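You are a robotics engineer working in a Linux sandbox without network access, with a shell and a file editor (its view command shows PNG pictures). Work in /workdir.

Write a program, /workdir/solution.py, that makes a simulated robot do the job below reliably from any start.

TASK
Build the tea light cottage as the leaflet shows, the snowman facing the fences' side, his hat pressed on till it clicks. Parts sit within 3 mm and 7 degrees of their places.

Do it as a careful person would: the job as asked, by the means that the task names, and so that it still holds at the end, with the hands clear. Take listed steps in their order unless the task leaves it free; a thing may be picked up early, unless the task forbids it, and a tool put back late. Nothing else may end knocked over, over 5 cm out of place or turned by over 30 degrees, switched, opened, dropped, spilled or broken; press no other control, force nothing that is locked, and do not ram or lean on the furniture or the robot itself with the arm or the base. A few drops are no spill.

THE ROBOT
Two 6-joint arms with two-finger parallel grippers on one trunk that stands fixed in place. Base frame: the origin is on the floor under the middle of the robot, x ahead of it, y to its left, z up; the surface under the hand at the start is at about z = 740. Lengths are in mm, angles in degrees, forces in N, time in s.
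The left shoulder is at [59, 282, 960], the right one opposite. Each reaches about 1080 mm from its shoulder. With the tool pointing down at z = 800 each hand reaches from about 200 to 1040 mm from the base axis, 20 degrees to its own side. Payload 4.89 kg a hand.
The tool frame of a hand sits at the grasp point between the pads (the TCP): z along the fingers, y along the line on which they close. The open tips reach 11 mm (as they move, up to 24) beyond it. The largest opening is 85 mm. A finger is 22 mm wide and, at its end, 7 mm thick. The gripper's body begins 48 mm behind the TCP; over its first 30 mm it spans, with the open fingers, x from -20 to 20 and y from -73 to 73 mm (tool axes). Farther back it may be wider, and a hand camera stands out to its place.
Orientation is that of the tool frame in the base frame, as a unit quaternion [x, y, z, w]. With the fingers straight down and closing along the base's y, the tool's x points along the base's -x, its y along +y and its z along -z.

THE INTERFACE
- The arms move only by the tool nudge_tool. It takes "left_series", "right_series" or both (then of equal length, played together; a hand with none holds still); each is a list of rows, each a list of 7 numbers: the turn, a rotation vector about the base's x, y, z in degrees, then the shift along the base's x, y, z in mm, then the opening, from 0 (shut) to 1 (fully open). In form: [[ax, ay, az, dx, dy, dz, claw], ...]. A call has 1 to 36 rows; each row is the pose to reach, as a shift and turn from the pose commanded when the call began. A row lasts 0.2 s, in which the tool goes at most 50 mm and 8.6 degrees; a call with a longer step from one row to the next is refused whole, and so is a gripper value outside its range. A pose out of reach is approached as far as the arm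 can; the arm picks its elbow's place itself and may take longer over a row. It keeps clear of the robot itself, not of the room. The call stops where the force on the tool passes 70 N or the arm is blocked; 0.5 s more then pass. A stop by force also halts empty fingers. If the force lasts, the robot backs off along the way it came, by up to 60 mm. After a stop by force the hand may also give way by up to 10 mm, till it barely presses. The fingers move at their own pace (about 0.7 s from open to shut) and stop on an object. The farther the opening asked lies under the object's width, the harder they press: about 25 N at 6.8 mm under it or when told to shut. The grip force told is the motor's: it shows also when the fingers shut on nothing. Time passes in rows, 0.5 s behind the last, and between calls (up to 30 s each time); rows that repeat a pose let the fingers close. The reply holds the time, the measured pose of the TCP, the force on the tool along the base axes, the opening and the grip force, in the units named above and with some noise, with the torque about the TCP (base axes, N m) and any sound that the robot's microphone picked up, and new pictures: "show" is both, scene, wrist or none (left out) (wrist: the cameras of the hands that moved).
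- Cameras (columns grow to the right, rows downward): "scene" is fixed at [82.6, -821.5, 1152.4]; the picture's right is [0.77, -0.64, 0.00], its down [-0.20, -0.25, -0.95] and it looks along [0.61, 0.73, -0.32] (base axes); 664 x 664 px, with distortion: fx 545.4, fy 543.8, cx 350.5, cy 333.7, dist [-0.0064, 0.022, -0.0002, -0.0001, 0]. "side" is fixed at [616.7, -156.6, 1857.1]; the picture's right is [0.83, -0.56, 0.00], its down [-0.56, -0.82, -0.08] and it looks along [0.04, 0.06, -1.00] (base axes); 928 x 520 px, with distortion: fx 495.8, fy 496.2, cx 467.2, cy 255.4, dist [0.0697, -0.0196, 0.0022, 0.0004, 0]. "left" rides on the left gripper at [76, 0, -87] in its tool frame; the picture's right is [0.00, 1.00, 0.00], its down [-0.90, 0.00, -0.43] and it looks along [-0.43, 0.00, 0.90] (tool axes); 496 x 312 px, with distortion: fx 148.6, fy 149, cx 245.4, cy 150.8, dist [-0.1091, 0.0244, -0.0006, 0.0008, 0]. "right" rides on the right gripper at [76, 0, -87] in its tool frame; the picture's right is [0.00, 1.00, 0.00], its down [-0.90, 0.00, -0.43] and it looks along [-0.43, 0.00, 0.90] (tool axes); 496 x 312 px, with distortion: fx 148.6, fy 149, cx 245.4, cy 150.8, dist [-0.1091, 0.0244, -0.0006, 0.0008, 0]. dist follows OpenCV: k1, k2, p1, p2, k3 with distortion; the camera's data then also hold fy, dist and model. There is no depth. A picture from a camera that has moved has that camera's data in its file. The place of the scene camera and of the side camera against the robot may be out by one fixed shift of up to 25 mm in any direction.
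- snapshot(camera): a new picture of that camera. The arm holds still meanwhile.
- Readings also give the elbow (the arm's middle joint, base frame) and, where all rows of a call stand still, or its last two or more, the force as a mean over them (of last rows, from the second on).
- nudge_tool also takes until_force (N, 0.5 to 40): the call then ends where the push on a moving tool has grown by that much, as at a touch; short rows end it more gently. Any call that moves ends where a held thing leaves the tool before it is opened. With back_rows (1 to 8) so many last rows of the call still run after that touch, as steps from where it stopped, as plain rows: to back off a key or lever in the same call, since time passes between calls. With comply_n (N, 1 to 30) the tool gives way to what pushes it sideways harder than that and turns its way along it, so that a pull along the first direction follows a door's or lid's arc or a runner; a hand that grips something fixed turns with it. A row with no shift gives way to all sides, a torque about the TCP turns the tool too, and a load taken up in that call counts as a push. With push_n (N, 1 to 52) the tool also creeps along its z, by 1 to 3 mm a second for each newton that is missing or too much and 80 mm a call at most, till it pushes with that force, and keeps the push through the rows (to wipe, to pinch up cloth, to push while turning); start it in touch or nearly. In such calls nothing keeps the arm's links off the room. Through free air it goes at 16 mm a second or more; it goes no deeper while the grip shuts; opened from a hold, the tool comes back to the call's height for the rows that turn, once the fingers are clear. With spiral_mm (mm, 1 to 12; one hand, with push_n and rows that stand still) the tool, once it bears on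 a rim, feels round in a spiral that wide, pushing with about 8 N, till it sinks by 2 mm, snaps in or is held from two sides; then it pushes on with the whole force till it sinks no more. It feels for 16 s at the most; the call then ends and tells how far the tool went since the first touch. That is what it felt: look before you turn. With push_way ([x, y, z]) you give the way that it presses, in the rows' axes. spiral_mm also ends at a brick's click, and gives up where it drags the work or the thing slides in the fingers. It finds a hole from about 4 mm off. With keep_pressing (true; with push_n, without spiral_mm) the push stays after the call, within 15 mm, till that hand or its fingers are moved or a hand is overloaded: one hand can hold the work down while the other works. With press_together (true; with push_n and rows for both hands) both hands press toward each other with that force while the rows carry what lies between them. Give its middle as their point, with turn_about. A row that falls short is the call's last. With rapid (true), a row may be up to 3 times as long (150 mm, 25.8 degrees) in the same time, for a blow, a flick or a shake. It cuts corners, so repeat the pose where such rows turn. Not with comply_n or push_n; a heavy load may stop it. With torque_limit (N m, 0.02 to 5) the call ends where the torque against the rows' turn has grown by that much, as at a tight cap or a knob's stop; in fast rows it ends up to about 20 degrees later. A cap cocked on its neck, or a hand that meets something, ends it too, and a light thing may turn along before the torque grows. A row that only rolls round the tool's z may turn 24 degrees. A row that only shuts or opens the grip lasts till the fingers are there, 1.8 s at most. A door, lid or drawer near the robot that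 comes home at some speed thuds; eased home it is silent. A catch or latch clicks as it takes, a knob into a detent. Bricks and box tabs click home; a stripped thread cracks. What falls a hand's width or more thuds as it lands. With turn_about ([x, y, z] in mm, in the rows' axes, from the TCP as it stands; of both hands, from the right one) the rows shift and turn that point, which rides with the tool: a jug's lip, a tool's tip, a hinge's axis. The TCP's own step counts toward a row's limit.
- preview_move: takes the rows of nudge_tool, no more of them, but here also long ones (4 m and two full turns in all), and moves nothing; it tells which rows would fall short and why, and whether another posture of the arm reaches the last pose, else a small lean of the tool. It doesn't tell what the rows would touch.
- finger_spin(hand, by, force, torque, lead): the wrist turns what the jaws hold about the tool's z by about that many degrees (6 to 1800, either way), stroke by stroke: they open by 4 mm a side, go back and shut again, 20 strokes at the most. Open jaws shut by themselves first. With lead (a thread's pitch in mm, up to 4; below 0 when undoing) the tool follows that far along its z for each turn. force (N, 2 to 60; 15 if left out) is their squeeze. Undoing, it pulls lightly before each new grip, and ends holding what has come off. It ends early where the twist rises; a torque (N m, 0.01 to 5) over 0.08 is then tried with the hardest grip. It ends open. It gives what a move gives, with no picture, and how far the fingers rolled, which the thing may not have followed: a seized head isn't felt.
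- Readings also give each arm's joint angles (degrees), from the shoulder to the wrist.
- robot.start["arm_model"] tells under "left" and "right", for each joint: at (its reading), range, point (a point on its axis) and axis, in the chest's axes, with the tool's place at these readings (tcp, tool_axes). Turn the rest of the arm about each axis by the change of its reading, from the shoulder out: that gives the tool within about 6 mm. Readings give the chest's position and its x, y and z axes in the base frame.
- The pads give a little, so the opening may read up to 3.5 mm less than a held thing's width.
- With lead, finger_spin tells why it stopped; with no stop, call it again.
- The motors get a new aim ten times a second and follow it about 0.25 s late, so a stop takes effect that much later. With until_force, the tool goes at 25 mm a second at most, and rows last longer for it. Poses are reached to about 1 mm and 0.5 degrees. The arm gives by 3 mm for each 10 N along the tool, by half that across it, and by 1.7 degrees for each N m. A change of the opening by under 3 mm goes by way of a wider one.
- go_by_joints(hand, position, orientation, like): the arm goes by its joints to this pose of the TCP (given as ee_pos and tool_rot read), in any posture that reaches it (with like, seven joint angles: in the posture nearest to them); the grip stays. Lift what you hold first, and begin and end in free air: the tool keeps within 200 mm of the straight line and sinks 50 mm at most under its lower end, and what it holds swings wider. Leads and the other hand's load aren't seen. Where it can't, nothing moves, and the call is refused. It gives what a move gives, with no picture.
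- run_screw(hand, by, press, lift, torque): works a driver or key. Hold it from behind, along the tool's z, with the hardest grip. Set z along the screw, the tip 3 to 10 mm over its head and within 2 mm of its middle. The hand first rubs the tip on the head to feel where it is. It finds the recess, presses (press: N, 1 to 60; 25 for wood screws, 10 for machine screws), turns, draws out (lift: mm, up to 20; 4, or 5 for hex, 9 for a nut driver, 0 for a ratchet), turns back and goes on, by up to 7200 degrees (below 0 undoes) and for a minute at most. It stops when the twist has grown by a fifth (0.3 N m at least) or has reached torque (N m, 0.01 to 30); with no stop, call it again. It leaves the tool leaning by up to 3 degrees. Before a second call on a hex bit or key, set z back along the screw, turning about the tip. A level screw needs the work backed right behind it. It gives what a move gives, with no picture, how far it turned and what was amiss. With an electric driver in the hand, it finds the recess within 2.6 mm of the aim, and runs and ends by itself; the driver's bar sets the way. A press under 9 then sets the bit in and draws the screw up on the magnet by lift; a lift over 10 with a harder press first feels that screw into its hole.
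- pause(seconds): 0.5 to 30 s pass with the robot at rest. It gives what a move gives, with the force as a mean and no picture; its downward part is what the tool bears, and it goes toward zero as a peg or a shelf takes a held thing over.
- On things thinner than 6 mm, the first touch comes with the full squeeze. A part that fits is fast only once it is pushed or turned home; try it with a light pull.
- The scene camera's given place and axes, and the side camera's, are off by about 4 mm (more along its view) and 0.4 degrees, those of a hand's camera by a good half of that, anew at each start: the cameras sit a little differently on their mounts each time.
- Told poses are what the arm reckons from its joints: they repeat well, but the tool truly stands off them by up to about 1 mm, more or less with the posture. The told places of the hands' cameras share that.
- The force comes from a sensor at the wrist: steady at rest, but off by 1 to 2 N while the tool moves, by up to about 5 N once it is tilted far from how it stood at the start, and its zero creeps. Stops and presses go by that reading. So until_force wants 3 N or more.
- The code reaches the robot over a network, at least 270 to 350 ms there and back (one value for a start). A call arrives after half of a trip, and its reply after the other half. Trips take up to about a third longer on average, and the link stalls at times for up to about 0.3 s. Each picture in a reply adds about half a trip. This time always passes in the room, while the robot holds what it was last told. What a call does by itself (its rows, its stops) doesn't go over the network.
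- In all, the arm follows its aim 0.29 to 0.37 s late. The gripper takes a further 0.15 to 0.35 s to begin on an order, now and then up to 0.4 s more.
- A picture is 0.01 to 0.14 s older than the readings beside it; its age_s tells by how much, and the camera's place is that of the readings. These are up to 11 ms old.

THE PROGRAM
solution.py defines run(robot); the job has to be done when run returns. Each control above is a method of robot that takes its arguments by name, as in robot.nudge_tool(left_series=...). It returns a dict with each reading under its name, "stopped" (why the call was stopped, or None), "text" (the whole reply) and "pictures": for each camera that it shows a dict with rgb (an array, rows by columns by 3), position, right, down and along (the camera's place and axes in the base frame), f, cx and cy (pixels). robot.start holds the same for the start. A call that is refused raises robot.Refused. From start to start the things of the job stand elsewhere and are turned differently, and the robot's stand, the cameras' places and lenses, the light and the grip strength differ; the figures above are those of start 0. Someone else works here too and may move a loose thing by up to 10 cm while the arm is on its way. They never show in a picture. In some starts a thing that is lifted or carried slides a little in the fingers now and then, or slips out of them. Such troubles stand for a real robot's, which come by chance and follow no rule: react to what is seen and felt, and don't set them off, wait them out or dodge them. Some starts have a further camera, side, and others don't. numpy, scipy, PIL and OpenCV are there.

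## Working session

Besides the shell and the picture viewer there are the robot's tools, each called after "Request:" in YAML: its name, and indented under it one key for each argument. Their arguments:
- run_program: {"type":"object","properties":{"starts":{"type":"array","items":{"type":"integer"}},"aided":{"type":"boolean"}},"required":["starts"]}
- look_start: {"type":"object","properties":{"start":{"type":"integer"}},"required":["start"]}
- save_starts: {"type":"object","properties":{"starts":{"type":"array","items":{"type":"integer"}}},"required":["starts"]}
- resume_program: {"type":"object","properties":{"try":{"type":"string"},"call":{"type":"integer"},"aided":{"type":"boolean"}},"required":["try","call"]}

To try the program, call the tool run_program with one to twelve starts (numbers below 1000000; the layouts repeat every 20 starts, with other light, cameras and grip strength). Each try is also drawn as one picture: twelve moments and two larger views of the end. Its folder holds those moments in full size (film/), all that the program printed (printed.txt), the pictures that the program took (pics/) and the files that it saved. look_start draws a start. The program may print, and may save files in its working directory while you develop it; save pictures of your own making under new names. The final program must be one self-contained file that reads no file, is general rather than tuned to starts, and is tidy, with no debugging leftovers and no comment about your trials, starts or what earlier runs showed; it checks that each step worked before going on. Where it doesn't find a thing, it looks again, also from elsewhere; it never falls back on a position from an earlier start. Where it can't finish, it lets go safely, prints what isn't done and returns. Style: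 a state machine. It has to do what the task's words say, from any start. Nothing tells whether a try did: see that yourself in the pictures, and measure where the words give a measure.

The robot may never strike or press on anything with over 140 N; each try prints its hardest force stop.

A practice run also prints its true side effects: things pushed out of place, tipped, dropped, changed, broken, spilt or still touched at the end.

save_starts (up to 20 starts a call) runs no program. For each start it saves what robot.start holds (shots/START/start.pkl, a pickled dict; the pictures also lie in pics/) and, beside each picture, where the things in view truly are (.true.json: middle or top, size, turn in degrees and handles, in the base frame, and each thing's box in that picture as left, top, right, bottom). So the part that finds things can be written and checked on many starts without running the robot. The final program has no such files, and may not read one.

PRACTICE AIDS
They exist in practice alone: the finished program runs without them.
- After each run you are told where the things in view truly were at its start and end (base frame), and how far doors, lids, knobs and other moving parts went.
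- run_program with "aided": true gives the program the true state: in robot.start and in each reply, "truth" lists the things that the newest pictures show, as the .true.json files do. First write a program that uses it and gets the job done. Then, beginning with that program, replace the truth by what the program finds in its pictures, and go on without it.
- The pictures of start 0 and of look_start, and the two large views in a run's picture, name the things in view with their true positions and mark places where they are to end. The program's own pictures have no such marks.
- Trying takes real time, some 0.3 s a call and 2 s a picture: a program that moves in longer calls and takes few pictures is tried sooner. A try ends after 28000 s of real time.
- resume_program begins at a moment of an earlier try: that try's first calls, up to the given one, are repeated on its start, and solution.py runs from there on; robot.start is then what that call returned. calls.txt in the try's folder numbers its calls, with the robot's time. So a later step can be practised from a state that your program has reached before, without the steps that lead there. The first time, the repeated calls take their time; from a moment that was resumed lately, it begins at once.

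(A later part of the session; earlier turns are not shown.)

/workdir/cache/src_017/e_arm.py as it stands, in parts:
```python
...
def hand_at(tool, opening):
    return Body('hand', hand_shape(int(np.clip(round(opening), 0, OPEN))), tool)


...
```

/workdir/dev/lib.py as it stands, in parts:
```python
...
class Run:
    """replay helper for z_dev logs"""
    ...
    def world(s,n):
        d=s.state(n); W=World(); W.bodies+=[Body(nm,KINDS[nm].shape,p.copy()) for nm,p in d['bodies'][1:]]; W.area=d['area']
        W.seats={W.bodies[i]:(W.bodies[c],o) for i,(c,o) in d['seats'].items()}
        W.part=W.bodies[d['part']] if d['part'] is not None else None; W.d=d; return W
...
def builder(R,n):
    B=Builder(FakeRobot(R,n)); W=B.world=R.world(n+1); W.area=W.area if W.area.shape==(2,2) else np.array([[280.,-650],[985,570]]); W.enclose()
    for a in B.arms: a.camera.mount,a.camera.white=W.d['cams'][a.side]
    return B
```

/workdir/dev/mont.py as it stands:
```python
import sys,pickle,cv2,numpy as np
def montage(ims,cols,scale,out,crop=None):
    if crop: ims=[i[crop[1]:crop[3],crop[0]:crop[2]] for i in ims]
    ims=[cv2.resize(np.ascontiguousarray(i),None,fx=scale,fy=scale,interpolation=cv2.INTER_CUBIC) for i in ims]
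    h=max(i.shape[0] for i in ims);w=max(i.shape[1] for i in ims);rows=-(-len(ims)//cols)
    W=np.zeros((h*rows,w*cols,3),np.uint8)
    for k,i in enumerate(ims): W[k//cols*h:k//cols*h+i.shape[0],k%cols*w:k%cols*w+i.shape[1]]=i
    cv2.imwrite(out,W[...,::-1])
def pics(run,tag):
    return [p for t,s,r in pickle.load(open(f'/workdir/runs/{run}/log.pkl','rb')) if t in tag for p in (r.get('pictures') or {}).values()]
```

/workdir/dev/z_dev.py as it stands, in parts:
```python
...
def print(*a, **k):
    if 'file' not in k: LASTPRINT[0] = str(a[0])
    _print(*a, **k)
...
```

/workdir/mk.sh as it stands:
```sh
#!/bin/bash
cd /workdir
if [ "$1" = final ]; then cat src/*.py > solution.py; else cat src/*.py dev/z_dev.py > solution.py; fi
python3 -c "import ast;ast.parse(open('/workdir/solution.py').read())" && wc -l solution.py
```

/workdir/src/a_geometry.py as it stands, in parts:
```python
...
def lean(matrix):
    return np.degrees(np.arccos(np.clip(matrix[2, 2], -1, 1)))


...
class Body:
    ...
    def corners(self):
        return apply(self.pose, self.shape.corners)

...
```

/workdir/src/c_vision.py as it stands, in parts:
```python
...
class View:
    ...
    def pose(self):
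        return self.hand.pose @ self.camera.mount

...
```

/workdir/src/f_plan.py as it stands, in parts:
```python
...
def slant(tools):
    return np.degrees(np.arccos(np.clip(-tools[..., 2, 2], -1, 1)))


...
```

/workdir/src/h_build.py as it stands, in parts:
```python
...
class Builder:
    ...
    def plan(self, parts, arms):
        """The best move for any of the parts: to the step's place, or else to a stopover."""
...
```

```bash
cd /workdir; cat src/b_models.py; cat dev/t74.py | tail -30
```

```text
# ------------------------------------------------------------------------------------ models

# Colours as a camera shows a level face, with the table's own colour as the unit.
COLOURS = {
    'table': (1.0, 1.0, 1.0), 'snow': (1.07, 1.09, 1.13), 'white': (1.13, 1.11, 1.08),
    'cream': (1.17, 1.13, 1.05), 'wood': (0.7, 0.57, 0.42), 'peg': (1.05, 0.9, 0.71),
    'brown': (0.6, 0.47, 0.38), 'hole': (0.24, 0.2, 0.15), 'red': (0.78, 0.23, 0.23),
    'green': (0.35, 0.5, 0.36), 'black': (0.26, 0.26, 0.26), 'brass': (0.92, 0.77, 0.42),
    'flame': (1.32, 1.05, 0.6), 'carrot': (0.85, 0.5, 0.31), 'plaid': (0.78, 0.73, 0.72),
    'paper': (1.2, 1.17, 1.12), 'grey': (0.85, 0.85, 0.85), 'pink': (0.96, 0.72, 0.7),
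    'hand': (0.24, 0.24, 0.24), 'snowball': (0.99, 0.97, 0.94), 'scarf': (0.54, 0.17, 0.17)}
COLOUR_NAMES = list(COLOURS)
ALBEDO = np.array(list(COLOURS.values()))
RELIEF = np.array([0.17 if name == 'snowball' else 0.37 for name in COLOURS])  # how much darker a side is
RARITY = np.array([{'hole': 12, 'brass': 4, 'flame': 4, 'carrot': 8, 'scarf': 4, 'peg': 2, 'paper': 1e-6}.get(name, 1)
                   for name in COLOURS])
PLAIN = ~np.isin(COLOUR_NAMES, ('plaid', 'paper', 'grey', 'pink', 'hand'))

TABLE_Z, TABLE_WIDTH = 740.0, 1235.0
PLINTH, TRAY = 20.0, 16.0  # their thickness
SOCKET = 10.0  # how deep a peg or tab sits in them
SOCKETS = {'post': (5.5, 5.5), 'snowman': (5.5, 5.5), 'fir': (8.5, 4.5), 'fence': (15.5, 3.5),
           'side wall': (34.5, 3.5), 'door gable': (39.5, 3.5), 'window gable': (39.5, 3.5)}


def spot(x, y, z=-SOCKET, degrees=0):
    return shift(x, y, z) @ turn(Z, degrees)


# The leaflet's steps in their order: each part and its place on the plinth, whose front is -y.
STEPS = [('tea light', spot(0, 22, 0)),
         ('post', spot(-45, -18)), ('post', spot(45, -18, degrees=90)),
         ('post', spot(45, 62, degrees=180)), ('post', spot(-45, 62, degrees=270)),
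         ('window gable', spot(0, 62, 0)), ('door gable', spot(0, -18, 0)),
         ('side wall', spot(-45, 22, 0, 90)), ('side wall', spot(45, 22, 0, 90)),
         ('snowman', spot(95, -18)), ('hat', spot(95, -18, 44)),
         ('roof', spot(0, 22, 122)), ('chimney', spot(0, 22, 138.5)),
         ('fir', spot(-100, 45)), ('fir', spot(100, 45)),
         ('fence', spot(-88, -70)), ('fence', spot(88, -70))]
SLOTS = {
    'small tray': [('post', spot(x, -80)) for x in (-93, -31, 31, 93)] + [
        ('side wall', spot(-60, 10)), ('side wall', spot(60, 10)),
        ('window gable', spot(-60, 85)), ('door gable', spot(60, 85))],
    'large tray': [('snowman', spot(-115, 100))] + [
        (name, spot(x, 85, degrees=90))
        for name, x in (('fence', -60), ('fence', -5), ('fir', 55), ('fir', 115))]}


def plinth_pieces():
    arc = [(125.7 + 9 * np.cos(a), 76.7 + 9 * np.sin(a)) for a in np.linspace(0, np.pi / 2, 5)]
    slab = [(sx * x, sy * y, z) for x, y in arc for sx, sy, z in box(1, 1, (-PLINTH, 0))]
    holes = [apply(place, box(*SOCKETS[name], (SOCKET - 1, SOCKET + 0.05)))
             for name, place in STEPS if place[2, 3] < 0]
    ring = apply(STEPS[0][1], lathe([(20, 0), (23, 0), (20, 5), (23, 5)], 16)).reshape(4, 16, 3)
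    return ([(np.array(slab), 'wood', 'snow')] + [(hole, 'hole') for hole in holes]
            + [(ring[:, [k - 1, k]].reshape(-1, 3), 'brass') for k in range(16)])


def tray_pieces(half_length, half_width, slots):
    return [(box(half_length, half_width, (-TRAY, 0)), 'wood')] + [
        (apply(slot, box(*SOCKETS[name], (SOCKET - 1, SOCKET + 0.05))), 'hole') for name, slot in slots]


def leaflet_pieces():
    """The leaflet leans back along +x on its stand; its boldest pictures help to find it."""
    pictures = [((-174, -66), (18, 87), 'grey'), ((-148, -90), (36, 86), 'plaid'),
                ((30, 55), (40, 67), 'red'), ((13, 39), (51, 84), 'plaid'),
                ((58, 68), (58, 76), 'green'), ((1, 13), (43, 62), 'green'),
                ((65, 84), (38, 49), 'brown'), ((16, 35), (26, 37), 'brown'),
                ((168, 200), (128, 168), 'pink'), ((88, 120), (113, 168), 'pink'),
                ((-94, -70), (218, 249), 'red'), ((-176, -149), (214, 245), 'pink'),
                ((-87, -72), (136, 149), 'red'), ((74, 88), (138, 152), 'black'),
                ((44, 59), (172, 187), 'black'), ((-78, 196), (282, 301), 'grey')]
    return [(plate([(3.5, 6), (153.5, 266), (220, 0), (8, 0)], 210), 'paper')] + [
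        (apply(turn(Y, 30), box((-0.3 - 0.01 * k, 1), y, z)), colour)
        for k, (y, z, colour) in enumerate(pictures)]


def post_pieces():
    body = (10, 86)
    return [(box(5, 5, (0, 10)), 'peg'), (box((-10, 5.3), (-10, 5.3), body), 'white'),
            (box((5, 10), (-10, -3.4), body), 'white'), (box((-10, -3.4), (5, 10), body), 'white'),
            (box((3.4, 10), (3.4, 10), body), 'white')]


def panel(half_width, height, opening, sill, lintel):
    """A board with an opening in its middle."""
    return [box((-half_width, -opening), 3, (0, height)), box((opening, half_width), 3, (0, height)),
            box(opening, 3, (0, sill)), box(opening, 3, (lintel, height))]


def mullions(opening, sill, lintel):
    return [box(1.2, 3, (sill, lintel)), box(opening, 3, 1.2) + (0, 0, (sill + lintel) / 2)]


def wall_pieces():
    return [(piece, 'red') for piece in panel(34, 78, 14, 23, 57) + mullions(14, 23, 57)]


def gable_pieces(door):
    peak = plate(mirrored([(39, 89)]) + [(0, 122)], 3)
    pieces = panel(39, 89, 13, 10, 55) if door else panel(39, 89, 15, 39, 73) + mullions(15, 39, 73)
    return [(piece, 'red') for piece in pieces + [peak]]


def fence_pieces():
    picket = plate(mirrored([(5, 11), (5, 39)]) + [(0, 45)], 3)
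    pieces = [box(15, 3, (0, 11)), box(33, 3, (11, 18)), box(33, 3, (28, 34))]
    return [(piece, 'brown') for piece in pieces + [picket + (14 * k, 0, 0) for k in range(-2, 3)]]


def fir_pieces():
    tiers = [[(8, 0), (8, 10)], [(11, 10), (11, 19.5)], [(26, 19.5), (15.2, 46.5)],
             [(20.8, 46.5), (9.7, 71)], [(13.7, 71), (0.1, 101)]]
    return [(plate(mirrored(tier), 4), 'green') for tier in tiers]


def snowman_pieces():
    """The snowman faces along -y."""
    coal = lathe([(0.8, -1.3), (1.5, 0), (0.8, 1.3)], 6)
    nose = apply(turn(X, 90), lathe([(2.3, 10.5), (0.4, 17.5)], 8)) + (0, 0, 46)
    spots = [(-4, -10.9, 49.5), (4, -10.9, 49.5), (0, -16, 26), (0, -16, 19)]
    return [(box(5, 5, (0, 10)), 'peg'), (lathe([(3, 53), (3, 60), (2, 61)], 10), 'peg'),
            (lathe([(11, 10), (16, 15), (16, 31), (9.5, 38.5)]), 'snowball'),
            (lathe([(9.5, 38.5), (11.5, 41.5), (11.5, 50.5), (7.8, 54)]), 'snowball'),
            (lathe([(12, 37.2), (12, 40.1)]), 'scarf'), (nose, 'carrot'),
            *((coal + place, 'black') for place in spots)]


def roof_pieces():
    """The ridge runs along y; the origin lies where the two undersides meet."""
    slabs = [plate([(0, 0), (side * 68.5, -57.5), (side * 71.7, -53.7), (side * 3.2, 3.8)], 62)
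             for side in (-1, 1)]
    return [(slab, 'white', 'plaid') for slab in slabs] + [
        (box(7, 62, (1, 16.5)), 'white'), (box(4, 4, (16, 29)), 'peg'),
        (plate([(0, 0), (-19, -16), (19, -16)], 35), 'wood')]


def chimney_pieces():
    return [(box(10, 10, (0, 24)), 'red'), (box(12, 12, (24, 29)), 'white'),
            (box(4.4, 4.4, (-0.05, 29.05)), 'hole')]


def light_pieces():
    return [(lathe([(19, 0), (19, 15.5)], 24), 'cream'),
            (lathe([(2.6, 15), (4.3, 23), (3.1, 27), (0.5, 34)], 8), 'flame')]


def hat_pieces():
    return [(lathe([(14, 0), (14, 2.3)]), 'black'), (lathe([(9, 2), (9, 19)]), 'black')]


OPEN, PAD = 85, 22  # the gripper's largest opening, and the width of its pads


def fingertip(opening):
    """How far the fingertips reach beyond the TCP."""
    return np.sqrt(57.15 ** 2 - (opening / 2 - 4.9) ** 2) - 32.5


@functools.lru_cache(maxsize=None)
def hand_shape(opening):
    """The gripper with its camera and the wrist's end, in the tool frame."""
    inner, tip = opening / 2, fingertip(opening)
    closure = np.radians(46) * (1 - opening / OPEN)
    knuckle = (inner + 25.5, tip - 50.5)
    crank = (30.6 + 31.7 * np.cos(closure - 0.12), -83.5 + 31.7 * np.sin(closure - 0.12))

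    def link(half_width, radius, *joints):
        rim = lathe([(radius, -half_width), (radius, half_width)], 8)[:, [2, 0, 1]]
        return np.vstack([rim + (0, *joint) for joint in joints])

    finger = [box(PAD / 2, (inner, inner + 6.6), (tip - 37.5, tip)),
              np.vstack([box(7.5, (inner + 6, inner + 13), (tip - 42, tip - 12)),
                         box(7.5, (inner + 6, inner + 8.5), (tip - 12, tip - 4))]),
              link(13.5, 6.5, (inner + 7.5, tip - 44), knuckle), link(15, 7, knuckle, crank),
              link(19.5, 6.5, (inner + 7.5, tip - 44), (13.2, -77.5)), link(12, 8, crank, (30.6, -83.5))]
    body = [np.vstack([box(18, 21, (-52, -51)), box(31, 43, (-100, -82)), box(37.5, 38, (-140, -110))]),
            lathe([(40, -200), (40, -130)], 10), box((-54, -28), 18, (-135, -77))]
    camera = [box((66, 102), 22, (-122, -79)), box((30, 80), 10, (-150, -110))]
    pieces = finger + [piece * (1, -1, 1) for piece in finger] + body + camera
    return Shape([(piece, 'hand') for piece in pieces])


@dataclass
class Pinch:
    """Where pads can hold a part: the point between them, their directions about z, the width."""
    point: tuple
    headings: tuple
    width: float
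    depths: tuple  # how far the fingertips may reach beyond the point, the best first
    cost: float = 0.0
    edgewise: bool = False  # by a board's edges: the depths are those of the pads' leading corners


@dataclass(eq=False)
class Kind:
    """A sort of thing: its shape, how it can stand and how it can be held."""
    name: str
    shape: Shape
    symmetry: int = 1  # how many turns about z leave it the same
    lookalikes: int = 1  # how many turns about z leave it nearly the same
    swivel: float = 180  # how far it may be turned from facing the robot
    slotted: bool = False  # comes in a tray's slot
    entry: float = 0.0  # how far above its place it meets what guides it there
    pinches: tuple = ()
    foot: tuple = (5, 5)  # half the length and width of what has to go in
    play: float = 0.8  # how far that may be off to each side
    doubt: float = 0.4  # by how many degrees its measured heading is typically off
    faced: bool = False  # its heading shows only from the front, which is -y
    falls: tuple = ((90, 0, 0),)  # about the turns after which it comes to rest when it falls over


FLAT, EDGE, SQUARE, ROUND = (0,), (90,), (0, 90), tuple(range(0, 180, 15))


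def edge_pinch(height, width, thickness=6):
    return Pinch((0, 0, height), EDGE, width, tuple(thickness / 2 - gap for gap in (0.7, 1.3, 2.2)), 3, True)


GABLE_PINCHES = (Pinch((0, 0, 104), FLAT, 6, (14, 8)), edge_pinch(78, 78))
KINDS = {kind.name: kind for kind in (
    Kind('plinth', Shape(plinth_pieces()), lookalikes=2),
    Kind('large tray', Shape(tray_pieces(140, 135, SLOTS['large tray'])), lookalikes=4),
    Kind('small tray', Shape(tray_pieces(125, 125, SLOTS['small tray'])), lookalikes=4),
    Kind('leaflet', Shape(leaflet_pieces()), swivel=4),
    Kind('tea light', Shape(light_pieces()), 24, entry=5, play=1.0, foot=(0, 0),
         falls=((90, 0, 0), (135, 0, 0)),
         pinches=(Pinch((0, 0, 11), ROUND, 38, (3, 0, -3)),)),
    Kind('post', Shape(post_pieces()), lookalikes=4, slotted=True, entry=SOCKET,
         pinches=(Pinch((0, 0, 72), SQUARE, 20, (12, 6, 0)), Pinch((0, 0, 45), SQUARE, 20, (6, 0), 2))),
    Kind('window gable', Shape(gable_pieces(door=False)), 2, slotted=True, entry=76, foot=(39, 3),
         pinches=GABLE_PINCHES),
    Kind('door gable', Shape(gable_pieces(door=True)), 2, slotted=True, entry=76, foot=(39, 3),
         pinches=GABLE_PINCHES),
    Kind('side wall', Shape(wall_pieces()), 2, slotted=True, entry=76, foot=(34, 3),
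         pinches=(Pinch((0, 0, 68), FLAT, 6, (10, 5)), edge_pinch(64, 68))),
    Kind('snowman', Shape(snowman_pieces()), lookalikes=18, entry=SOCKET, doubt=3, faced=True,
         falls=((0, 90, 0), (0, 101, 0)),
         pinches=(Pinch((0, 0, 24), ROUND[3:-2], 32, (7, 3)), Pinch((0, 0, 47), ROUND[4:-3], 23, (5, 2), 1),
                  Pinch((0, 0, 24), ROUND[:3] + ROUND[-2:], 34, (7, 3), 3))),
    Kind('hat', Shape(hat_pieces()), 24, entry=7, foot=(0, 0), falls=((107, 0, 0), (180, 0, 0)),
         pinches=(Pinch((0, 0, 12), ROUND, 18, (7, 3, -1)), Pinch((0, 0, 16), ROUND, 18, (6, 2), 1),
                  Pinch((0, 0, 1), ROUND, 28, (7, 3), 4))),
    Kind('roof', Shape(roof_pieces()), 2, entry=16, foot=(19, 35), play=1.4,
         falls=((90, 0, 0), (0, 129, 0)),
         pinches=tuple(Pinch((0, y, 9), EDGE, 14, (6, 3, 0), abs(y) / 20) for y in (0, -25, 25))),
    Kind('chimney', Shape(chimney_pieces()), 4, entry=12.5, foot=(4, 4),
         falls=((85, 0, 0), (180, 0, 0)),
         pinches=(Pinch((0, 0, 22), SQUARE, 24, (10, 5, 0)), Pinch((0, 0, 9), SQUARE, 20, (6, 2), 1.5))),
    Kind('fir', Shape(fir_pieces()), 2, slotted=True, entry=SOCKET, foot=(8, 4),
         pinches=(Pinch((0, 0, 72), FLAT, 8, (12, 5)), edge_pinch(48, 41, 8))),
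    Kind('fence', Shape(fence_pieces()), 2, slotted=True, entry=SOCKET, foot=(15, 3),
         pinches=(*(Pinch((x, 0, 33), FLAT, 6, (12, 6), abs(x) / 28) for x in (0, -14, 14)),
                  edge_pinch(32, 66))))}
TABLE = Shape([(box(1500, 1500, (-30, 0)), 'table')])
from lib import *
# regression: locate / in_place / missing on logged views with the new models
for name in sys.argv[1:]:
    Q=Run(name); o=[]
    for i,(n,s,d) in enumerate(Q.states):
        if s=='check' and d['part'] is None and len(d['built'])>len(Q.states[i-1][2]['built']):
            B=builder(Q,n); p=B.world.bodies[d['built'][-1]]; pd=Q.states[i-1][2]; B.world.seats.pop(p); B.goal=pd['goal']
            B.move=Move(p,Place(B.plinth,pd['offset'],KINDS[p.name].entry,True),None,None,0,0); V=[Q.view(m) for m in Q.pics(Q.states[i-1][0]+1,n)]
            q=B.world.sight(B.plinth,V); o.append(f"{int(B.in_place(V))}{'' if q is not None else '!'}")
        if s=='inspect':
            B=builder(Q,n); V=[Q.view(m) for m in Q.pics(Q.states[i-1][0]+1,n)]; o.append(str((B.world.track(B.plinth,V),[B.world.bodies[k].name for k in d['built'] if B.world.missing(B.world.bodies[k],V)],[int(sum(Outline([B.world.bodies[k]],v,B.world.without(B.world.bodies[k])).share.sum() for v in V)) for k in d['built']])))
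    print(name,*o)
Q=Run('017_start22')
for a,b,c in ((570,572,574),(583,585,587),(575,576,579)):
    W=Q.world(571); print(W.discover(['fence'],[Q.view(m) for m in Q.pics(b,c)],upright=False),W.bodies[-1].middle,heading(W.bodies[-1].pose))
    print(W.locate(W.bodies[-1],[Q.view(m) for m in Q.pics(590,594)]),W.bodies[-1].middle,heading(W.bodies[-1].pose))
B=builder(Q,616); m=B.plan([B.world.part],B.arms); t=m.part.pose@m.grip; print(m.cost,m.place.final,slant(t),hand_at(t,66).corners[:,2].min(),t[:3,3])
```

```bash
cd /workdir; cat src/g_world.py; cat src/e_arm.py
```

```text
# ------------------------------------------------------------------------------------- world

FOUND, SURE, CERTAIN = 0.2, 0.6, 0.8  # shares of the error that a thing must explain
TRAYS = ('large tray', 'small tray')
CARRIERS = (*TRAYS, 'plinth')


def composite(kind, riders):
    """A carrier and the (name, offset) parts that stand in it, as one kind of thing."""
    return replace(kind, shape=Shape(kind.shape.source + [
        (apply(offset, corners), *colours)
        for name, offset in riders for corners, *colours in KINDS[name].shape.source]))


def stances(name, tops=(0, TRAY, PLINTH), upright=False):
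    """The poses in which a thing can rest at these heights, but for its position and heading."""
    rests = resting_poses(name)
    if not KINDS[name].pinches:
        return shift(z=TABLE_Z) @ rests[:1]
    poses = [shift(z=TABLE_Z + top) @ rest for top in tops for rest in rests[:1 if upright else None]]
    sunk = [shift(z=TABLE_Z + top - SOCKET) for top in tops if top and name in SOCKETS]
    return np.array(poses + sunk)


def levelled(body, stance):
    """The body's pose, put into a stance with the least turn and with no shift of its middle."""
    result = about(body.middle, least_turn(body.pose[:3, :3] @ stance[2, :3], Z)) @ body.pose
    result[2, 3] = stance[2, 3]
    return result


def best_merits(merits, count):
    return sorted(merits, key=lambda found: -found.share)[:count]


def better(found, other, margin=0.03):
    """The first merit, unless the other one is clearly higher."""
    return other if other.share > found.share + margin else found


class World:
    """What is known of the table and of the things on it."""

    def __init__(self):
        self.table = Body('table', TABLE, shift(z=TABLE_Z))
        self.bodies, self.walls, self.area = [self.table], [], None
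        self.seats = {}  # for a part that stands in the plinth or a tray: that, and its pose there

    def enclose(self):
        """Puts the room's walls behind the leaflet's stand and at the table's left edge."""
        self.area[1, 0] = self.named('leaflet')[0].pose[0, 3] + 195
        far, left = self.area[1]
        self.walls = [Body('wall', Shape([(box(x, y, (0, 1500)), 'table')]), pose())
                      for x, y in (((far, far + 300), 1500), (1500, (left, left + 300)))]

    def named(self, *names):
        return [body for body in self.bodies if body.name in names]

    def without(self, *bodies):
        return [body for body in self.bodies if body not in bodies]

    def riders(self, carrier):
        return [part for part, (base, _) in self.seats.items() if base is carrier]

    def ground(self, point):
        """How high over the table the plinth or tray under a point is."""
        nearness = trace([self.table, *self.named(*CARRIERS)], np.r_[point[:2], TABLE_Z + 50], -Z[None])[0][0]
        return min((0, TRAY, PLINTH), key=lambda top: abs(50 - 1 / nearness - top))

    def seat(self, part, carrier, offset):
        self.seats[part] = carrier, offset
        part.pose = carrier.pose @ offset

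    def put(self, body, new_pose):
        body.pose = new_pose
        for part in self.riders(body):
            part.pose = new_pose @ self.seats[part][1]

    def forget(self, body):
        self.seats.pop(body, None)
        self.bodies = self.without(body)

    def discover(self, names, views, upright=True):
        """Searches for one more thing of each name, a tray with its parts. True if it found any."""
        search, count = Search(views, self.bodies, self.area), len(self.bodies)
        for name in names:
            kind, found = KINDS[name], None
            riders = [rider for rider in SLOTS.get(name, ()) if KINDS[rider[0]].slotted]
            poses = stances(name, (0, TRAY), True) if upright else stances(name)
            for _ in range(3):
                if found is None or found.share < (0.1 if name == 'leaflet' else 1.5 * FOUND):
                    other = search.best(composite(kind, riders), poses, bool(kind.pinches))
                    found = other if found is None or other.share > found.share else found
            if found.share > FOUND or name in ('plinth', 'leaflet'):
                body = Body(name, kind.shape, found.body.pose)
                for part_name, offset in riders:
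                    self.seat(Body(part_name, KINDS[part_name].shape, None), body, offset)
                for new in [body, *self.riders(body)]:
                    self.bodies.append(new)
                    search.add(new)
        return len(self.bodies) > count

    def sight(self, carrier, views):
        """The carrier's pose, fitted with what stands firmly in it; None if it isn't about there."""
        group = [body for body in (carrier, *self.riders(carrier)) if body.name not in ('roof', 'chimney')]
        righting = levelled(carrier, stances(carrier.name)[0]) @ inv(carrier.pose)
        seen = [body.at(righting @ body.pose) for body in group]
        found = fit(seen, views, self.without(*group), (3, 3, 1, 0.15, 0.15, 2))
        return seen[0].pose if found > 0.4 else None

    def track(self, carrier, views):
        """Updates a carrier's pose, after a search if it has been moved. False if it isn't seen."""
        before, seen = carrier.pose, self.sight(carrier, views)
        if seen is None:
            riders = self.riders(carrier)
            kind = composite(KINDS[carrier.name], [(part.name, self.seats[part][1]) for part in riders])
            search = Search(views, self.without(carrier, *riders), self.area)
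            found = search.best(kind, stances(carrier.name), False)
            self.put(carrier, found.body.pose)
            seen = self.sight(carrier, views) if found.share > FOUND else None
        self.put(carrier, before if seen is None else seen)
        return seen is not None

    def settle(self, trial, views, rest):
        """The merit of a loose part, fitted; it rests flat unless the views clearly show it tilted."""
        free = merit(trial, views, rest, grid(10, 1)).body
        free.pose = likeliest_turn(free, views, rest)
        fit([free], views, rest, (4, 4, 4, 8, 8, 8), reaches=(5, 3, 2, 1.5))
        kind = KINDS[free.name]
        flats = [free.at(levelled(free, stance @ roll)) for roll in turns(max(kind.symmetry, kind.lookalikes))
                 for stance in stances(free.name, [self.ground(free.middle)])]
        flat = min(flats, key=lambda flat: norm(flat.corners - free.corners))
        fit([flat], views, rest, (3, 3, 0.3, 0, 0, 6), reaches=(3, 2, 1.5))
        tilted, resting = merit(free, views, rest), merit(flat, views, rest)
        possible = gap(free, [self.table, *self.named(*CARRIERS)]) > -2.5
        return better(resting, tilted, 0.04) if possible else resting

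    def identify(self, body, views, rest):
        """The merit of a loose part, fitted as it seems to lie and, in doubt, in other stances."""
        found, rivals = self.settle(body, views, rest), []
        if found.share < CERTAIN:
            for stance in stances(body.name, [self.ground(body.middle)]):
                trials = [body.at(pose((body.middle - trial.middle) * (1, 1, 0)) @ trial.pose)
                          for trial in map(body.at, turns(12) @ stance)]
                rivals += best_merits([merit(trial, views[-3:], rest, grid(15, 1.5)) for trial in trials], 2)
        for rival in best_merits(rivals, 4):
            found = better(found, self.settle(rival.body, views, rest))
        return found

    def find_near(self, part, views):
        """The merit of a loose part where it is expected or, failing that, round about."""
        rest = self.without(part)
        found = self.identify(part, views, rest)
        if found.share < SURE:
            near = np.clip(part.middle[:2] + [[-140], [140]], *self.area)
            other = Search(views, rest, near).best(KINDS[part.name], stances(part.name), True).body
            far = norm(other.middle - found.body.middle) > 10
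            found = better(found, (self.identify if far else self.settle)(other, views, rest))
        return found

    def locate(self, part, views):
        """Updates a part's pose from close views, also if it was moved. False if it isn't there."""
        if part in self.seats:
            self.track(self.seats[part][0], views)
            standing, rest = part.at(part.pose), self.without(part)
            fit([standing], views, rest, (0.4, 0.4, 0.1, 0, 0, 1), reaches=(2, 1.5))
            found = merit(standing, views, rest)
            if found.share < SURE:
                found = better(found, self.find_near(part, views), 0.15)
        else:
            found = self.find_near(part, views)
        if norm(found.body.middle - part.middle) > 5:
            self.seats.pop(part, None)
        part.pose = found.body.pose
        return found.share > FOUND

    def strayed(self, part, view):
        """Whether a view shows a loose part away from its pose, or not at all."""
        found = merit(part, [view], self.bodies, grid(48, 1.5))
        return found.share < 0 or norm(found.body.middle - part.middle) > 4

    def missing(self, part, views):
        """Whether the views should show much of the part's outline, and do not."""
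        rest = self.without(part)
        shown = sum(Outline([part], view, rest).share.sum() for view in views)
        return shown > 60 and fit([part.at(part.pose)], views, rest, np.ones(6), reaches=(2.5, 1.5)) < 0.3

    def clearing(self, part):
        """A point of the table near the robot that has much room round it."""
        points = np.array([(x, y, TABLE_Z) for x in range(400, 760, 20) for y in range(-400, 300, 20)])
        room = np.min([body.shape.distance(apply(inv(body.pose), points + 10 * Z))
                       for body in self.without(part, self.table)], axis=0)
        return points[np.argmax(room.clip(0, 130) - norm(points - (520, 0, TABLE_Z), axis=1) / 10)]

    def stopovers(self, part):
        """Places where a part can be set down to be gripped anew: free slots, then the table."""
        for tray in self.named(*TRAYS):
            for name, slot in SLOTS[tray.name]:
                vacant = gap(part.at(tray.pose @ slot), self.without(part, tray, self.table)) > 3
                if SOCKETS[name] == SOCKETS.get(part.name) and vacant:
                    yield Place(tray, slot, SOCKET)
        x, y, _ = self.clearing(part)
        rolls = turns(min(KINDS[part.name].lookalikes, 6))
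        for rest in resting_poses(part.name)[int(KINDS[part.name].slotted):]:
            for roll, direction in itertools.product(rolls if lean(rest) > 45 else rolls[:1], turns(8)):
                yield Place(self.table, shift(x, y) @ direction @ rest @ roll, 0)


# -------------------------------------------------------------------------------------- arms

DOWN = turn(Y, 180)
CAMERA_AT = (76, 0, -87)
PARKING = np.array([340, 380, 1080])  # of the left hand; the right one's is opposite
ARM_ROOM = Shape([(box(115, 115, (-50, 400)), 'hand')])


class Trouble(Exception):
    """A move could not be planned, or it did not go as planned."""


class OutOfReach(Trouble):
    """The arm fell short of a pose."""


def tool_pose(state):
    """The pose for a position, a tilt about x and y, and a turn about the vertical."""
    return pose(state[:3]) @ turn((*state[3:5], 0)) @ turn(Z, state[5]) @ DOWN


def tool_state(tool):
    tilt = unit(np.cross(-Z, tool[:3, 2])) * lean(tool @ DOWN)
    return np.r_[tool[:3, 3], tilt[:2], heading(turn(-tilt) @ tool @ DOWN)]


def leg(start, end, step=30.0):
    """The poses on the way from one tool state to another."""
    count = max(norm((end - start)[:3]) / step, (norm((end - start)[3:5]) + abs(end - start)[5]) / 7.5)
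    return [tool_pose(state) for state in np.linspace(start, end, int(count + 0.99) + 1)[1:]]


def hand_at(tool, opening):
    return Body('hand', hand_shape(int(np.clip(round(opening), 0, OPEN))), tool)


def keep_out(position):
    """The room that an arm at rest there wants for itself."""
    return Body('arm', ARM_ROOM, pose(position))


@dataclass
class Posture:
    stretch: float  # from the shoulder to the wrist's first joint
    roll: float  # the angle of the last joint
    joints: np.ndarray  # the middles of the wrist's three joints, and a point of the forearm


class Arm:
    """One arm: what it has been told, what it reads, what it holds and how it gets somewhere."""

    def __init__(self, robot, side):
        self.robot, self.side = robot, side
        self.shoulder = np.add(robot.start['chest position'], robot.start['arm_model'][side]['point'][0])
        self.parking = pose(PARKING * (1, np.sign(self.shoulder[1]), 1)) @ DOWN
        self.parked_partner = keep_out(self.parking[:3, 3] * (1, -1, 1))
        self.load = self.grip = self.first_grip = self.held_width = None
        self.clicked = False
        self.read(robot.start)
        self.aim, self.opening = self.tool, min(self.width, OPEN)
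        picture = robot.start['pictures'][side]
        axes = Rotation.from_matrix(np.transpose([picture[name] for name in ('right', 'down', 'along')]))
        self.camera = Camera(inv(self.tool) @ pose(picture['position'], axes.as_matrix()))

    def read(self, reply):
        self.reply = reply
        self.tool = pose(reply[f'{self.side}_ee_pos'],
                         Rotation.from_quat(reply[f'{self.side}_tool_rot']).as_matrix())
        self.width, self.force = reply[f'{self.side}_width'], reply[f'{self.side}_contact_force']
        self.clicked |= bool(re.search('heard.*(snap|click)', reply['text']))
        if self.load:
            self.load.pose = self.tool @ inv(self.grip)

    def hold(self, body):
        self.load, self.held_width, self.clicked = body, self.width, False
        self.grip = self.first_grip = inv(body.pose) @ self.tool

    @property
    def slipped(self):
        """Whether the pads have lost the place at which they held the load."""
        return self.load is not None and self.width < min(0.8 * self.held_width, self.held_width - 3)

    def posture(self, tool, slack=0.0):
        """How the arm stands with the tool there; None if that is near or beyond its limits."""
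        wrist = tool[:3, 3] - 242 * tool[:3, 2]
        (x, y, _), offset = wrist - self.shoulder, -134 * np.sign(self.shoulder[1])
        if np.hypot(x, y) < 260 - slack:
            return None
        bearing = np.arctan2(y, x) - np.arcsin(offset / np.hypot(x, y))
        left = np.array([-np.sin(bearing), np.cos(bearing), 0])
        link = np.cross(tool[:3, 2], left)
        if norm(link) < 0.45 - slack / 100:
            return None
        link = unit(link)
        roll = np.degrees(np.arctan2(link @ tool[:3, 1], -link @ tool[:3, 0]))
        first = wrist - 100 * link - offset * left
        stretch = norm(first - self.shoulder)
        joints = np.array([wrist, wrist - 100 * link, first, first + 0.3 * (self.shoulder - first)])
        chest = joints[:3].clip(np.abs(self.shoulder) * (1, -1, 1), np.abs(self.shoulder))
        cramped = norm(joints[:3] - chest, axis=1).min() < 175 - 2 * slack
        if cramped or stretch > 800 + slack or abs(roll) > 163 + slack:
            return None
        return Posture(stretch, roll, joints)

    def room(self, tool, opening, obstacles, enough=15.0):
        """The free space round the hand and the wrist at a pose; below zero if out of reach."""
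        posture = self.posture(tool, 10)
        if posture is None:
            return -100.0
        for body in obstacles:
            if norm(posture.joints - body.middle, axis=1).min() < body.shape.radius + 80:
                enough = min(enough, body.shape.distance(apply(inv(body.pose), posture.joints)).min() - 58)
        return gap(hand_at(tool, opening), obstacles, enough)

    def clear(self, poses, obstacles, margin, sag=0):
        """Whether the hand and its load keep the margin at all these poses."""
        opening = self.width if self.load else self.opening
        return all(self.room(tool, opening, obstacles, margin) >= margin
                   and (not self.load or gap(self.load.at(shift(z=-sag) @ tool @ inv(self.grip)),
                                             obstacles, margin) >= margin)
                   for tool in poses)

    def drawn_in(self, point, inset):
        """The point, moved level toward the shoulder, but not too near it."""
        way = (self.shoulder - point) * (1, 1, 0)
        return point + np.clip(norm(way) - 330, 0, inset) * unit(way)

    def route(self, goal, obstacles):
        """The lowest free way to the goal (up, across and down), or None."""
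        obstacles = [body for body in obstacles if body is not self.load]
        start, end = tool_state(self.aim), tool_state(goal)
        spin = (end[5] - start[5] + 180) % 360 - 180
        detours = sorted(itertools.product((0, 25, 50, 80, 120, 170), (0, 70, 150)), key=sum)
        for (margin, narrows), (rise, inset), way in itertools.product(
                ((14, 3), (6, 0)), detours, (spin, spin - np.copysign(360, spin))):
            end[5] = start[5] + way
            up, over = (np.r_[self.drawn_in(state[:3], inset)[:2], max(start[2], end[2]) + rise, state[3:]]
                        for state in (start, end))
            legs = leg(start, up), leg(up, over), leg(over, end)
            postures = [self.posture(tool, 10) for tool in itertools.chain(*legs)]
            if (all(postures) and all(abs(a.roll - b.roll) < 90 for a, b in zip(postures, postures[1:]))
                    and self.clear(legs[0][-1:] + leg(up, over, 20), obstacles, margin, margin)
                    and self.clear(legs[0] + legs[2], obstacles, narrows)):
                return sum(legs, [])
        return None

    def send(self, poses, opening=None, look=False, **options):
        """One call along the poses; an opening is taken up at the end. Returns why it stopped."""
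        openings = [self.opening] * len(poses)
        if opening is not None:
            self.opening = min(opening, OPEN)
        extra = (opening is not None) + 2 * look + (not poses)
        poses, openings = poses + ([self.aim] + poses)[-1:] * extra, openings + [self.opening] * extra
        rows = [[*rotation_vector(tool @ inv(self.aim)), *(tool - self.aim)[:3, 3], width / OPEN]
                for tool, width in zip(poses, openings)]
        if look:
            options['show'] = 'wrist'
        options[f'{self.side}_series'] = np.array(rows).tolist()
        held = not self.slipped
        try:
            self.read(self.robot.nudge_tool(**options))
        except self.robot.Refused as refusal:
            raise Trouble(f'a move was refused ({refusal})') from refusal
        stopped, way = self.reply['stopped'], unit((poses[-1] - self.aim)[:3, 3])
        self.aim = poses[-1]
        if 'out of reach' in self.reply['text'] and norm((self.tool - self.aim)[:3, 3]) > 3:
            self.aim = self.tool
            raise OutOfReach(f'the {self.side} arm falls short')
        if stopped and 'until_force' in options:
            self.aim = pose(way * (way @ (self.tool - self.aim)[:3, 3])) @ self.aim
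        if stopped and ('until_force' not in options or norm((self.tool - self.aim)[:3, 3]) > 2):
            self.aim = self.tool
        if held and self.slipped:
            raise Trouble(f'the {self.load.name} has slipped')
        return stopped

    def follow(self, poses, opening=None, look=False):
        """Goes along the poses through free air; with look, it returns the view from the end."""
        while True:
            now, poses = poses[:20], poses[20:]
            stopped = self.send(now) if poses else self.send(now, opening, look)
            if stopped:
                raise Trouble(stopped)
            if now:  # the joints stick at random round the commanded pose, so the readings are averaged
                self.aim = pose((self.tool - self.aim)[:3, 3] / 4) @ self.aim
            if not poses:
                return self.view() if look else None

    def travel(self, goal, obstacles, look=False):
        poses = self.route(goal, obstacles)
        if poses is None:
            raise Trouble(f'the {self.side} arm finds no free way')
        return self.follow(poses, look=look)

    def line(self, goal, step=30.0):
        start, end = tool_state(self.aim), tool_state(goal)
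        end[5] = start[5] + (end[5] - start[5] + 180) % 360 - 180
        return leg(start, end, step)

    def view(self):
        return View(self.reply['pictures'][self.side], self.camera, hand_at(self.tool, self.width))

    def vantage(self, tool, obstacles):
        """The pose, or one a little above or nearer, at which the open hand is well clear."""
        dodges = sorted(itertools.product((0, 25, 50, 90), (0, 35, 80)), key=sum)
        for margin, (rise, inset) in itertools.product((10, 4), dodges):
            trial = pose(self.drawn_in(tool[:3, 3], inset) + rise * Z, tool[:3, :3])
            if self.posture(trial) and self.room(trial, OPEN, obstacles, margin) >= margin:
                return trial
        return None
```

```bash
cd /workdir/dev; export OMP_NUM_THREADS=1 OPENBLAS_NUM_THREADS=1; cat > t75.py <<'E'
from lib import *
Q=Run('017_start22')
B=builder(Q,616); B.built=[None]*16
print(B.world.part.name, B.world.part.middle, lean(B.world.part.pose))
m=B.plan([B.world.part],B.arms); t=m.part.pose@m.grip; print(m.cost,m.place.final,slant(t),hand_at(t,66).corners[:,2].min(),t[:3,3], m.width)
E
python3 t75.py; cat z_dev.py
```

```text
fence [ 675.86 -228.09  759.52] 89.99999998479599
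10.33691083467095 True 44.99999998479597 757.2210062073692 [ 689.78 -227.94  777.21] 66


# ======== DEV ONLY ========
import pickle, time, traceback, os
np.set_printoptions(precision=1, suppress=True, linewidth=200)
BB = []; LOG = []; OUT = open('dev.txt', 'w'); TRUTH = []
def say(*a): print(*a, file=OUT, flush=True)
class Spy:
    def __init__(s, robot): s.r = robot; s.start = robot.start; s.Refused = robot.Refused; s.n = 0
    def nudge_tool(s, **kw):
        t = time.time(); rep = s.r.nudge_tool(**kw); rep['wall'] = time.time() - t; s.n += 1; side = 'left' if 'left_series' in kw else 'right'
        if rep.get('truth'): TRUTH[:] = rep['truth']
        rec = {k: v for k, v in rep.items() if k != 'pictures'}
        rec['pictures'] = {n: dict(p, rgb=cv2.imencode('.png', np.asarray(p['rgb']))[1]) for n, p in (rep.get('pictures') or {}).items() if n != 'side'}
        LOG.append(('call', s.n, kw, rec))
        extra = [l for l in rep['text'].split('\n') if l.strip() and not l.startswith(('left_', 'right_', 'chest', 'time', 'left joints', 'right joints', 'stopped in'))]
        opts = {k: v for k, v in kw.items() if 'series' not in k and k != 'show'}
        if (opts and rep['stopped']) or rep['stopped'] or extra:
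            say(f"    c{s.n} {list(opts.values())} z{rep[side+'_ee_pos'][2]} F{rep[side+'_contact_force']} T{rep[side+'_torque']} w{rep[side+'_width']}", 'F-STOP' if 'as much as was asked' in (rep['stopped'] or '') else (rep['stopped'] or '')[:150], ' | '.join(extra)[:200])
        return rep
def terr(b):
    c = [t for t in TRUTH if b.name.split()[-1] in t['name'] and (b.name in t['name'] or 'gable' not in b.name)]
    if not c: return ''
    t = min(c, key=lambda t: norm(b.middle - t['centre'])); per = 360 / max(KINDS[b.name].symmetry, KINDS[b.name].lookalikes)
    return f"[err {b.middle - t['centre']} yaw {(heading(b.pose) - t['yaw'] + per / 2) % per - per / 2:.0f} tilt {lean(b.pose):.0f}/{t['tilt']}]"
def snapshot_state(B):
    w = B.world; idx = {b: i for i, b in enumerate(w.bodies)}
    return dict(bodies=[(b.name, b.pose.copy()) for b in w.bodies], seats={idx[p]: (idx[c], o) for p, (c, o) in w.seats.items() if p in idx}, built=[idx.get(p) for p in B.built],
                cams={a.side: (a.camera.mount, a.camera.white) for a in B.arms}, area=w.area, part=idx.get(B.move.part) if B.move else None,
                grip=B.arm.grip if B.arm else None, side=B.arm.side if B.arm else None, goal=getattr(B, 'goal', None), offset=B.move.place.offset if B.move else None, first_grip=B.arm.first_grip if B.arm else None)
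def wrap(cls, name, post):
    f = getattr(cls, name)
    def g(s, *a, **k):
        t = time.process_time(); r = f(s, *a, **k); post(s, r, time.process_time() - t, *a); return r
    setattr(cls, name, g)
def post_state(name):
    def post(B, r, dt, *a):
        n = B.arms[0].robot.n; LOG.append(('state', n, name, snapshot_state(B))); m = B.move; x = ''
        if name == 'survey': x = '\n'.join(f'   {b.name} {b.pose[:3,3]} {heading(b.pose):.0f} l{lean(b.pose):.0f} {terr(b)}' for b in B.world.bodies[1:] if b not in B.world.seats) + '\n' + str([a.camera.mount[:3, 3] for a in B.arms])
        if name == 'choose' and m and r is State.LOOK: x = f'=== {len(B.built)} {m.part.name} {m.arm.side} cost {m.cost:.1f} final {m.place.final}'
        if name == 'look' and m: x = f'{m.part.pose[:3,3]} l{lean(m.part.pose):.0f} {terr(m.part)} slant {slant(m.part.pose @ m.grip):.0f} w{m.width}'
        if name == 'pick': x = f'w {B.arm.width}'
        if name in ('seat', 'press') and B.arm.load: x = f'height {B.height():.1f} side {(inv(B.goal) @ B.arm.load.pose)[:2,3]} {heading(inv(B.goal) @ B.arm.load.pose):.1f}'
        if name == 'recover': x = LASTPRINT[0]
        if name not in ('carry', 'align') or r.name not in ('ALIGN', 'SEAT'): say(f'c{n} {name}->{r.name} {dt:.0f}s', x)
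    return post
for _n in [s.name.lower() for s in State if s is not State.FINISH]: wrap(Builder, _n, post_state(_n))
_sl = Builder.sight_load
def sight_load(B, view, jolted=False):
    p = B.arm.load; T = B.arm.tool; before = T @ inv(B.arm.first_grip); r = _sl(B, view, jolted)
    d = T[:3, :3].T @ (p.pose - before)[:3, 3]; rv = T[:3, :3].T @ rotation_vector(p.pose @ inv(before))
    say(f'    load foot{d} rot{rv} {terr(p)}'); return r
Builder.sight_load = sight_load
LASTPRINT = ['']; _print = print
def print(*a, **k):
    if 'file' not in k: LASTPRINT[0] = str(a[0])
    _print(*a, **k)
_tr = World.track
def track(W, c, views, *a, **k):
    before = c.pose; r = _tr(W, c, views, *a, **k)
    (not r or norm((c.pose - before)[:3,3]) > 1.5 or LASTFIT[0] < 0.62) and say(f'    track {c.name} {r} d{(c.pose - before)[:3,3]} {heading(c.pose @ inv(before)):.1f} q{LASTFIT[0]:.2f}'); return r
World.track = track
LASTFIT = [0]; _fit = fit
def fit(*a, **k):
    LASTFIT[0] = _fit(*a, **k); return LASTFIT[0]
wrap(World, 'strayed', lambda W, r, dt, *a: say(f'    strayed {r} sh{LASTMERIT[0]:.2f}'))
wrap(Builder, 'sight_place', lambda B, r, dt, *a: say(f'    place d{(inv(B.move.place.pose) @ r)[:3,3]} q{LASTFIT[0]:.2f}'))
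wrap(World, 'settle', lambda W, r, dt, *a: say(f'    settle {r.body.name} sh{r.share:.2f} {r.body.pose[:3,3]} {heading(r.body.pose):.0f} l{lean(r.body.pose):.0f}'))
wrap(Search, 'best', lambda S, r, dt, *a: say(f'    best {r.body.name} sh{r.share:.2f} g{r.gain:.0f} {r.body.pose[:3,3]} l{lean(r.body.pose):.0f} {dt:.0f}s'))
_mp = misplacement
def misplacement(part, place):
    r = _mp(part, place); e = inv(place) @ part.pose
    say(f'    placed {part.name} d{r[0]:.1f} a{r[1]:.1f} {e[:3,3]} {rotation_vector(e)} q{LASTFIT[0]:.2f}'); return r
def run(robot):
    t0 = time.time(); LOG.append(('start', 0, None, {k: v for k, v in robot.start.items() if k != 'pictures'}))
    try: BB.append(Builder(Spy(robot))); BB[0].run()
    except Exception: say(traceback.format_exc()); print(traceback.format_exc()[-600:])
    finally: say(f'real {time.time() - t0:.0f}s cpu {time.process_time():.0f}s'); pickle.dump(LOG, open('log.pkl', 'wb'))
_lo = Builder.lower
def lower(B, h, force, step):
    r = _lo(B, h, force, step); e = inv(B.goal) @ B.arm.load.pose
    if r: say(f'      landed {e[:3,3]} {heading(e):.1f} f{force}')
    return r
Builder.lower = lower
wrap(World, 'missing', lambda W, r, dt, *a: say(f'    inspect {a[0].name} {r} q{LASTFIT[0]:.2f}'))
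wrap(Builder, 'calibrate', lambda B, r, dt, *a: say(f'    calib {r} q{LASTFIT[0]:.2f}'))
_mer = merit; LASTMERIT = [0]
def merit(*a, **k):
    r = _mer(*a, **k); LASTMERIT[0] = r.share; return r
wrap(Builder, 'in_place', lambda B, r, dt, *a: say(f'    in_place {r} sh{LASTMERIT[0]:.2f}'))
```

```bash
cd /workdir; ./mk.sh; rm -rf cache/src_018; cp -r src cache/src_018
```

```text
2142 solution.py
```

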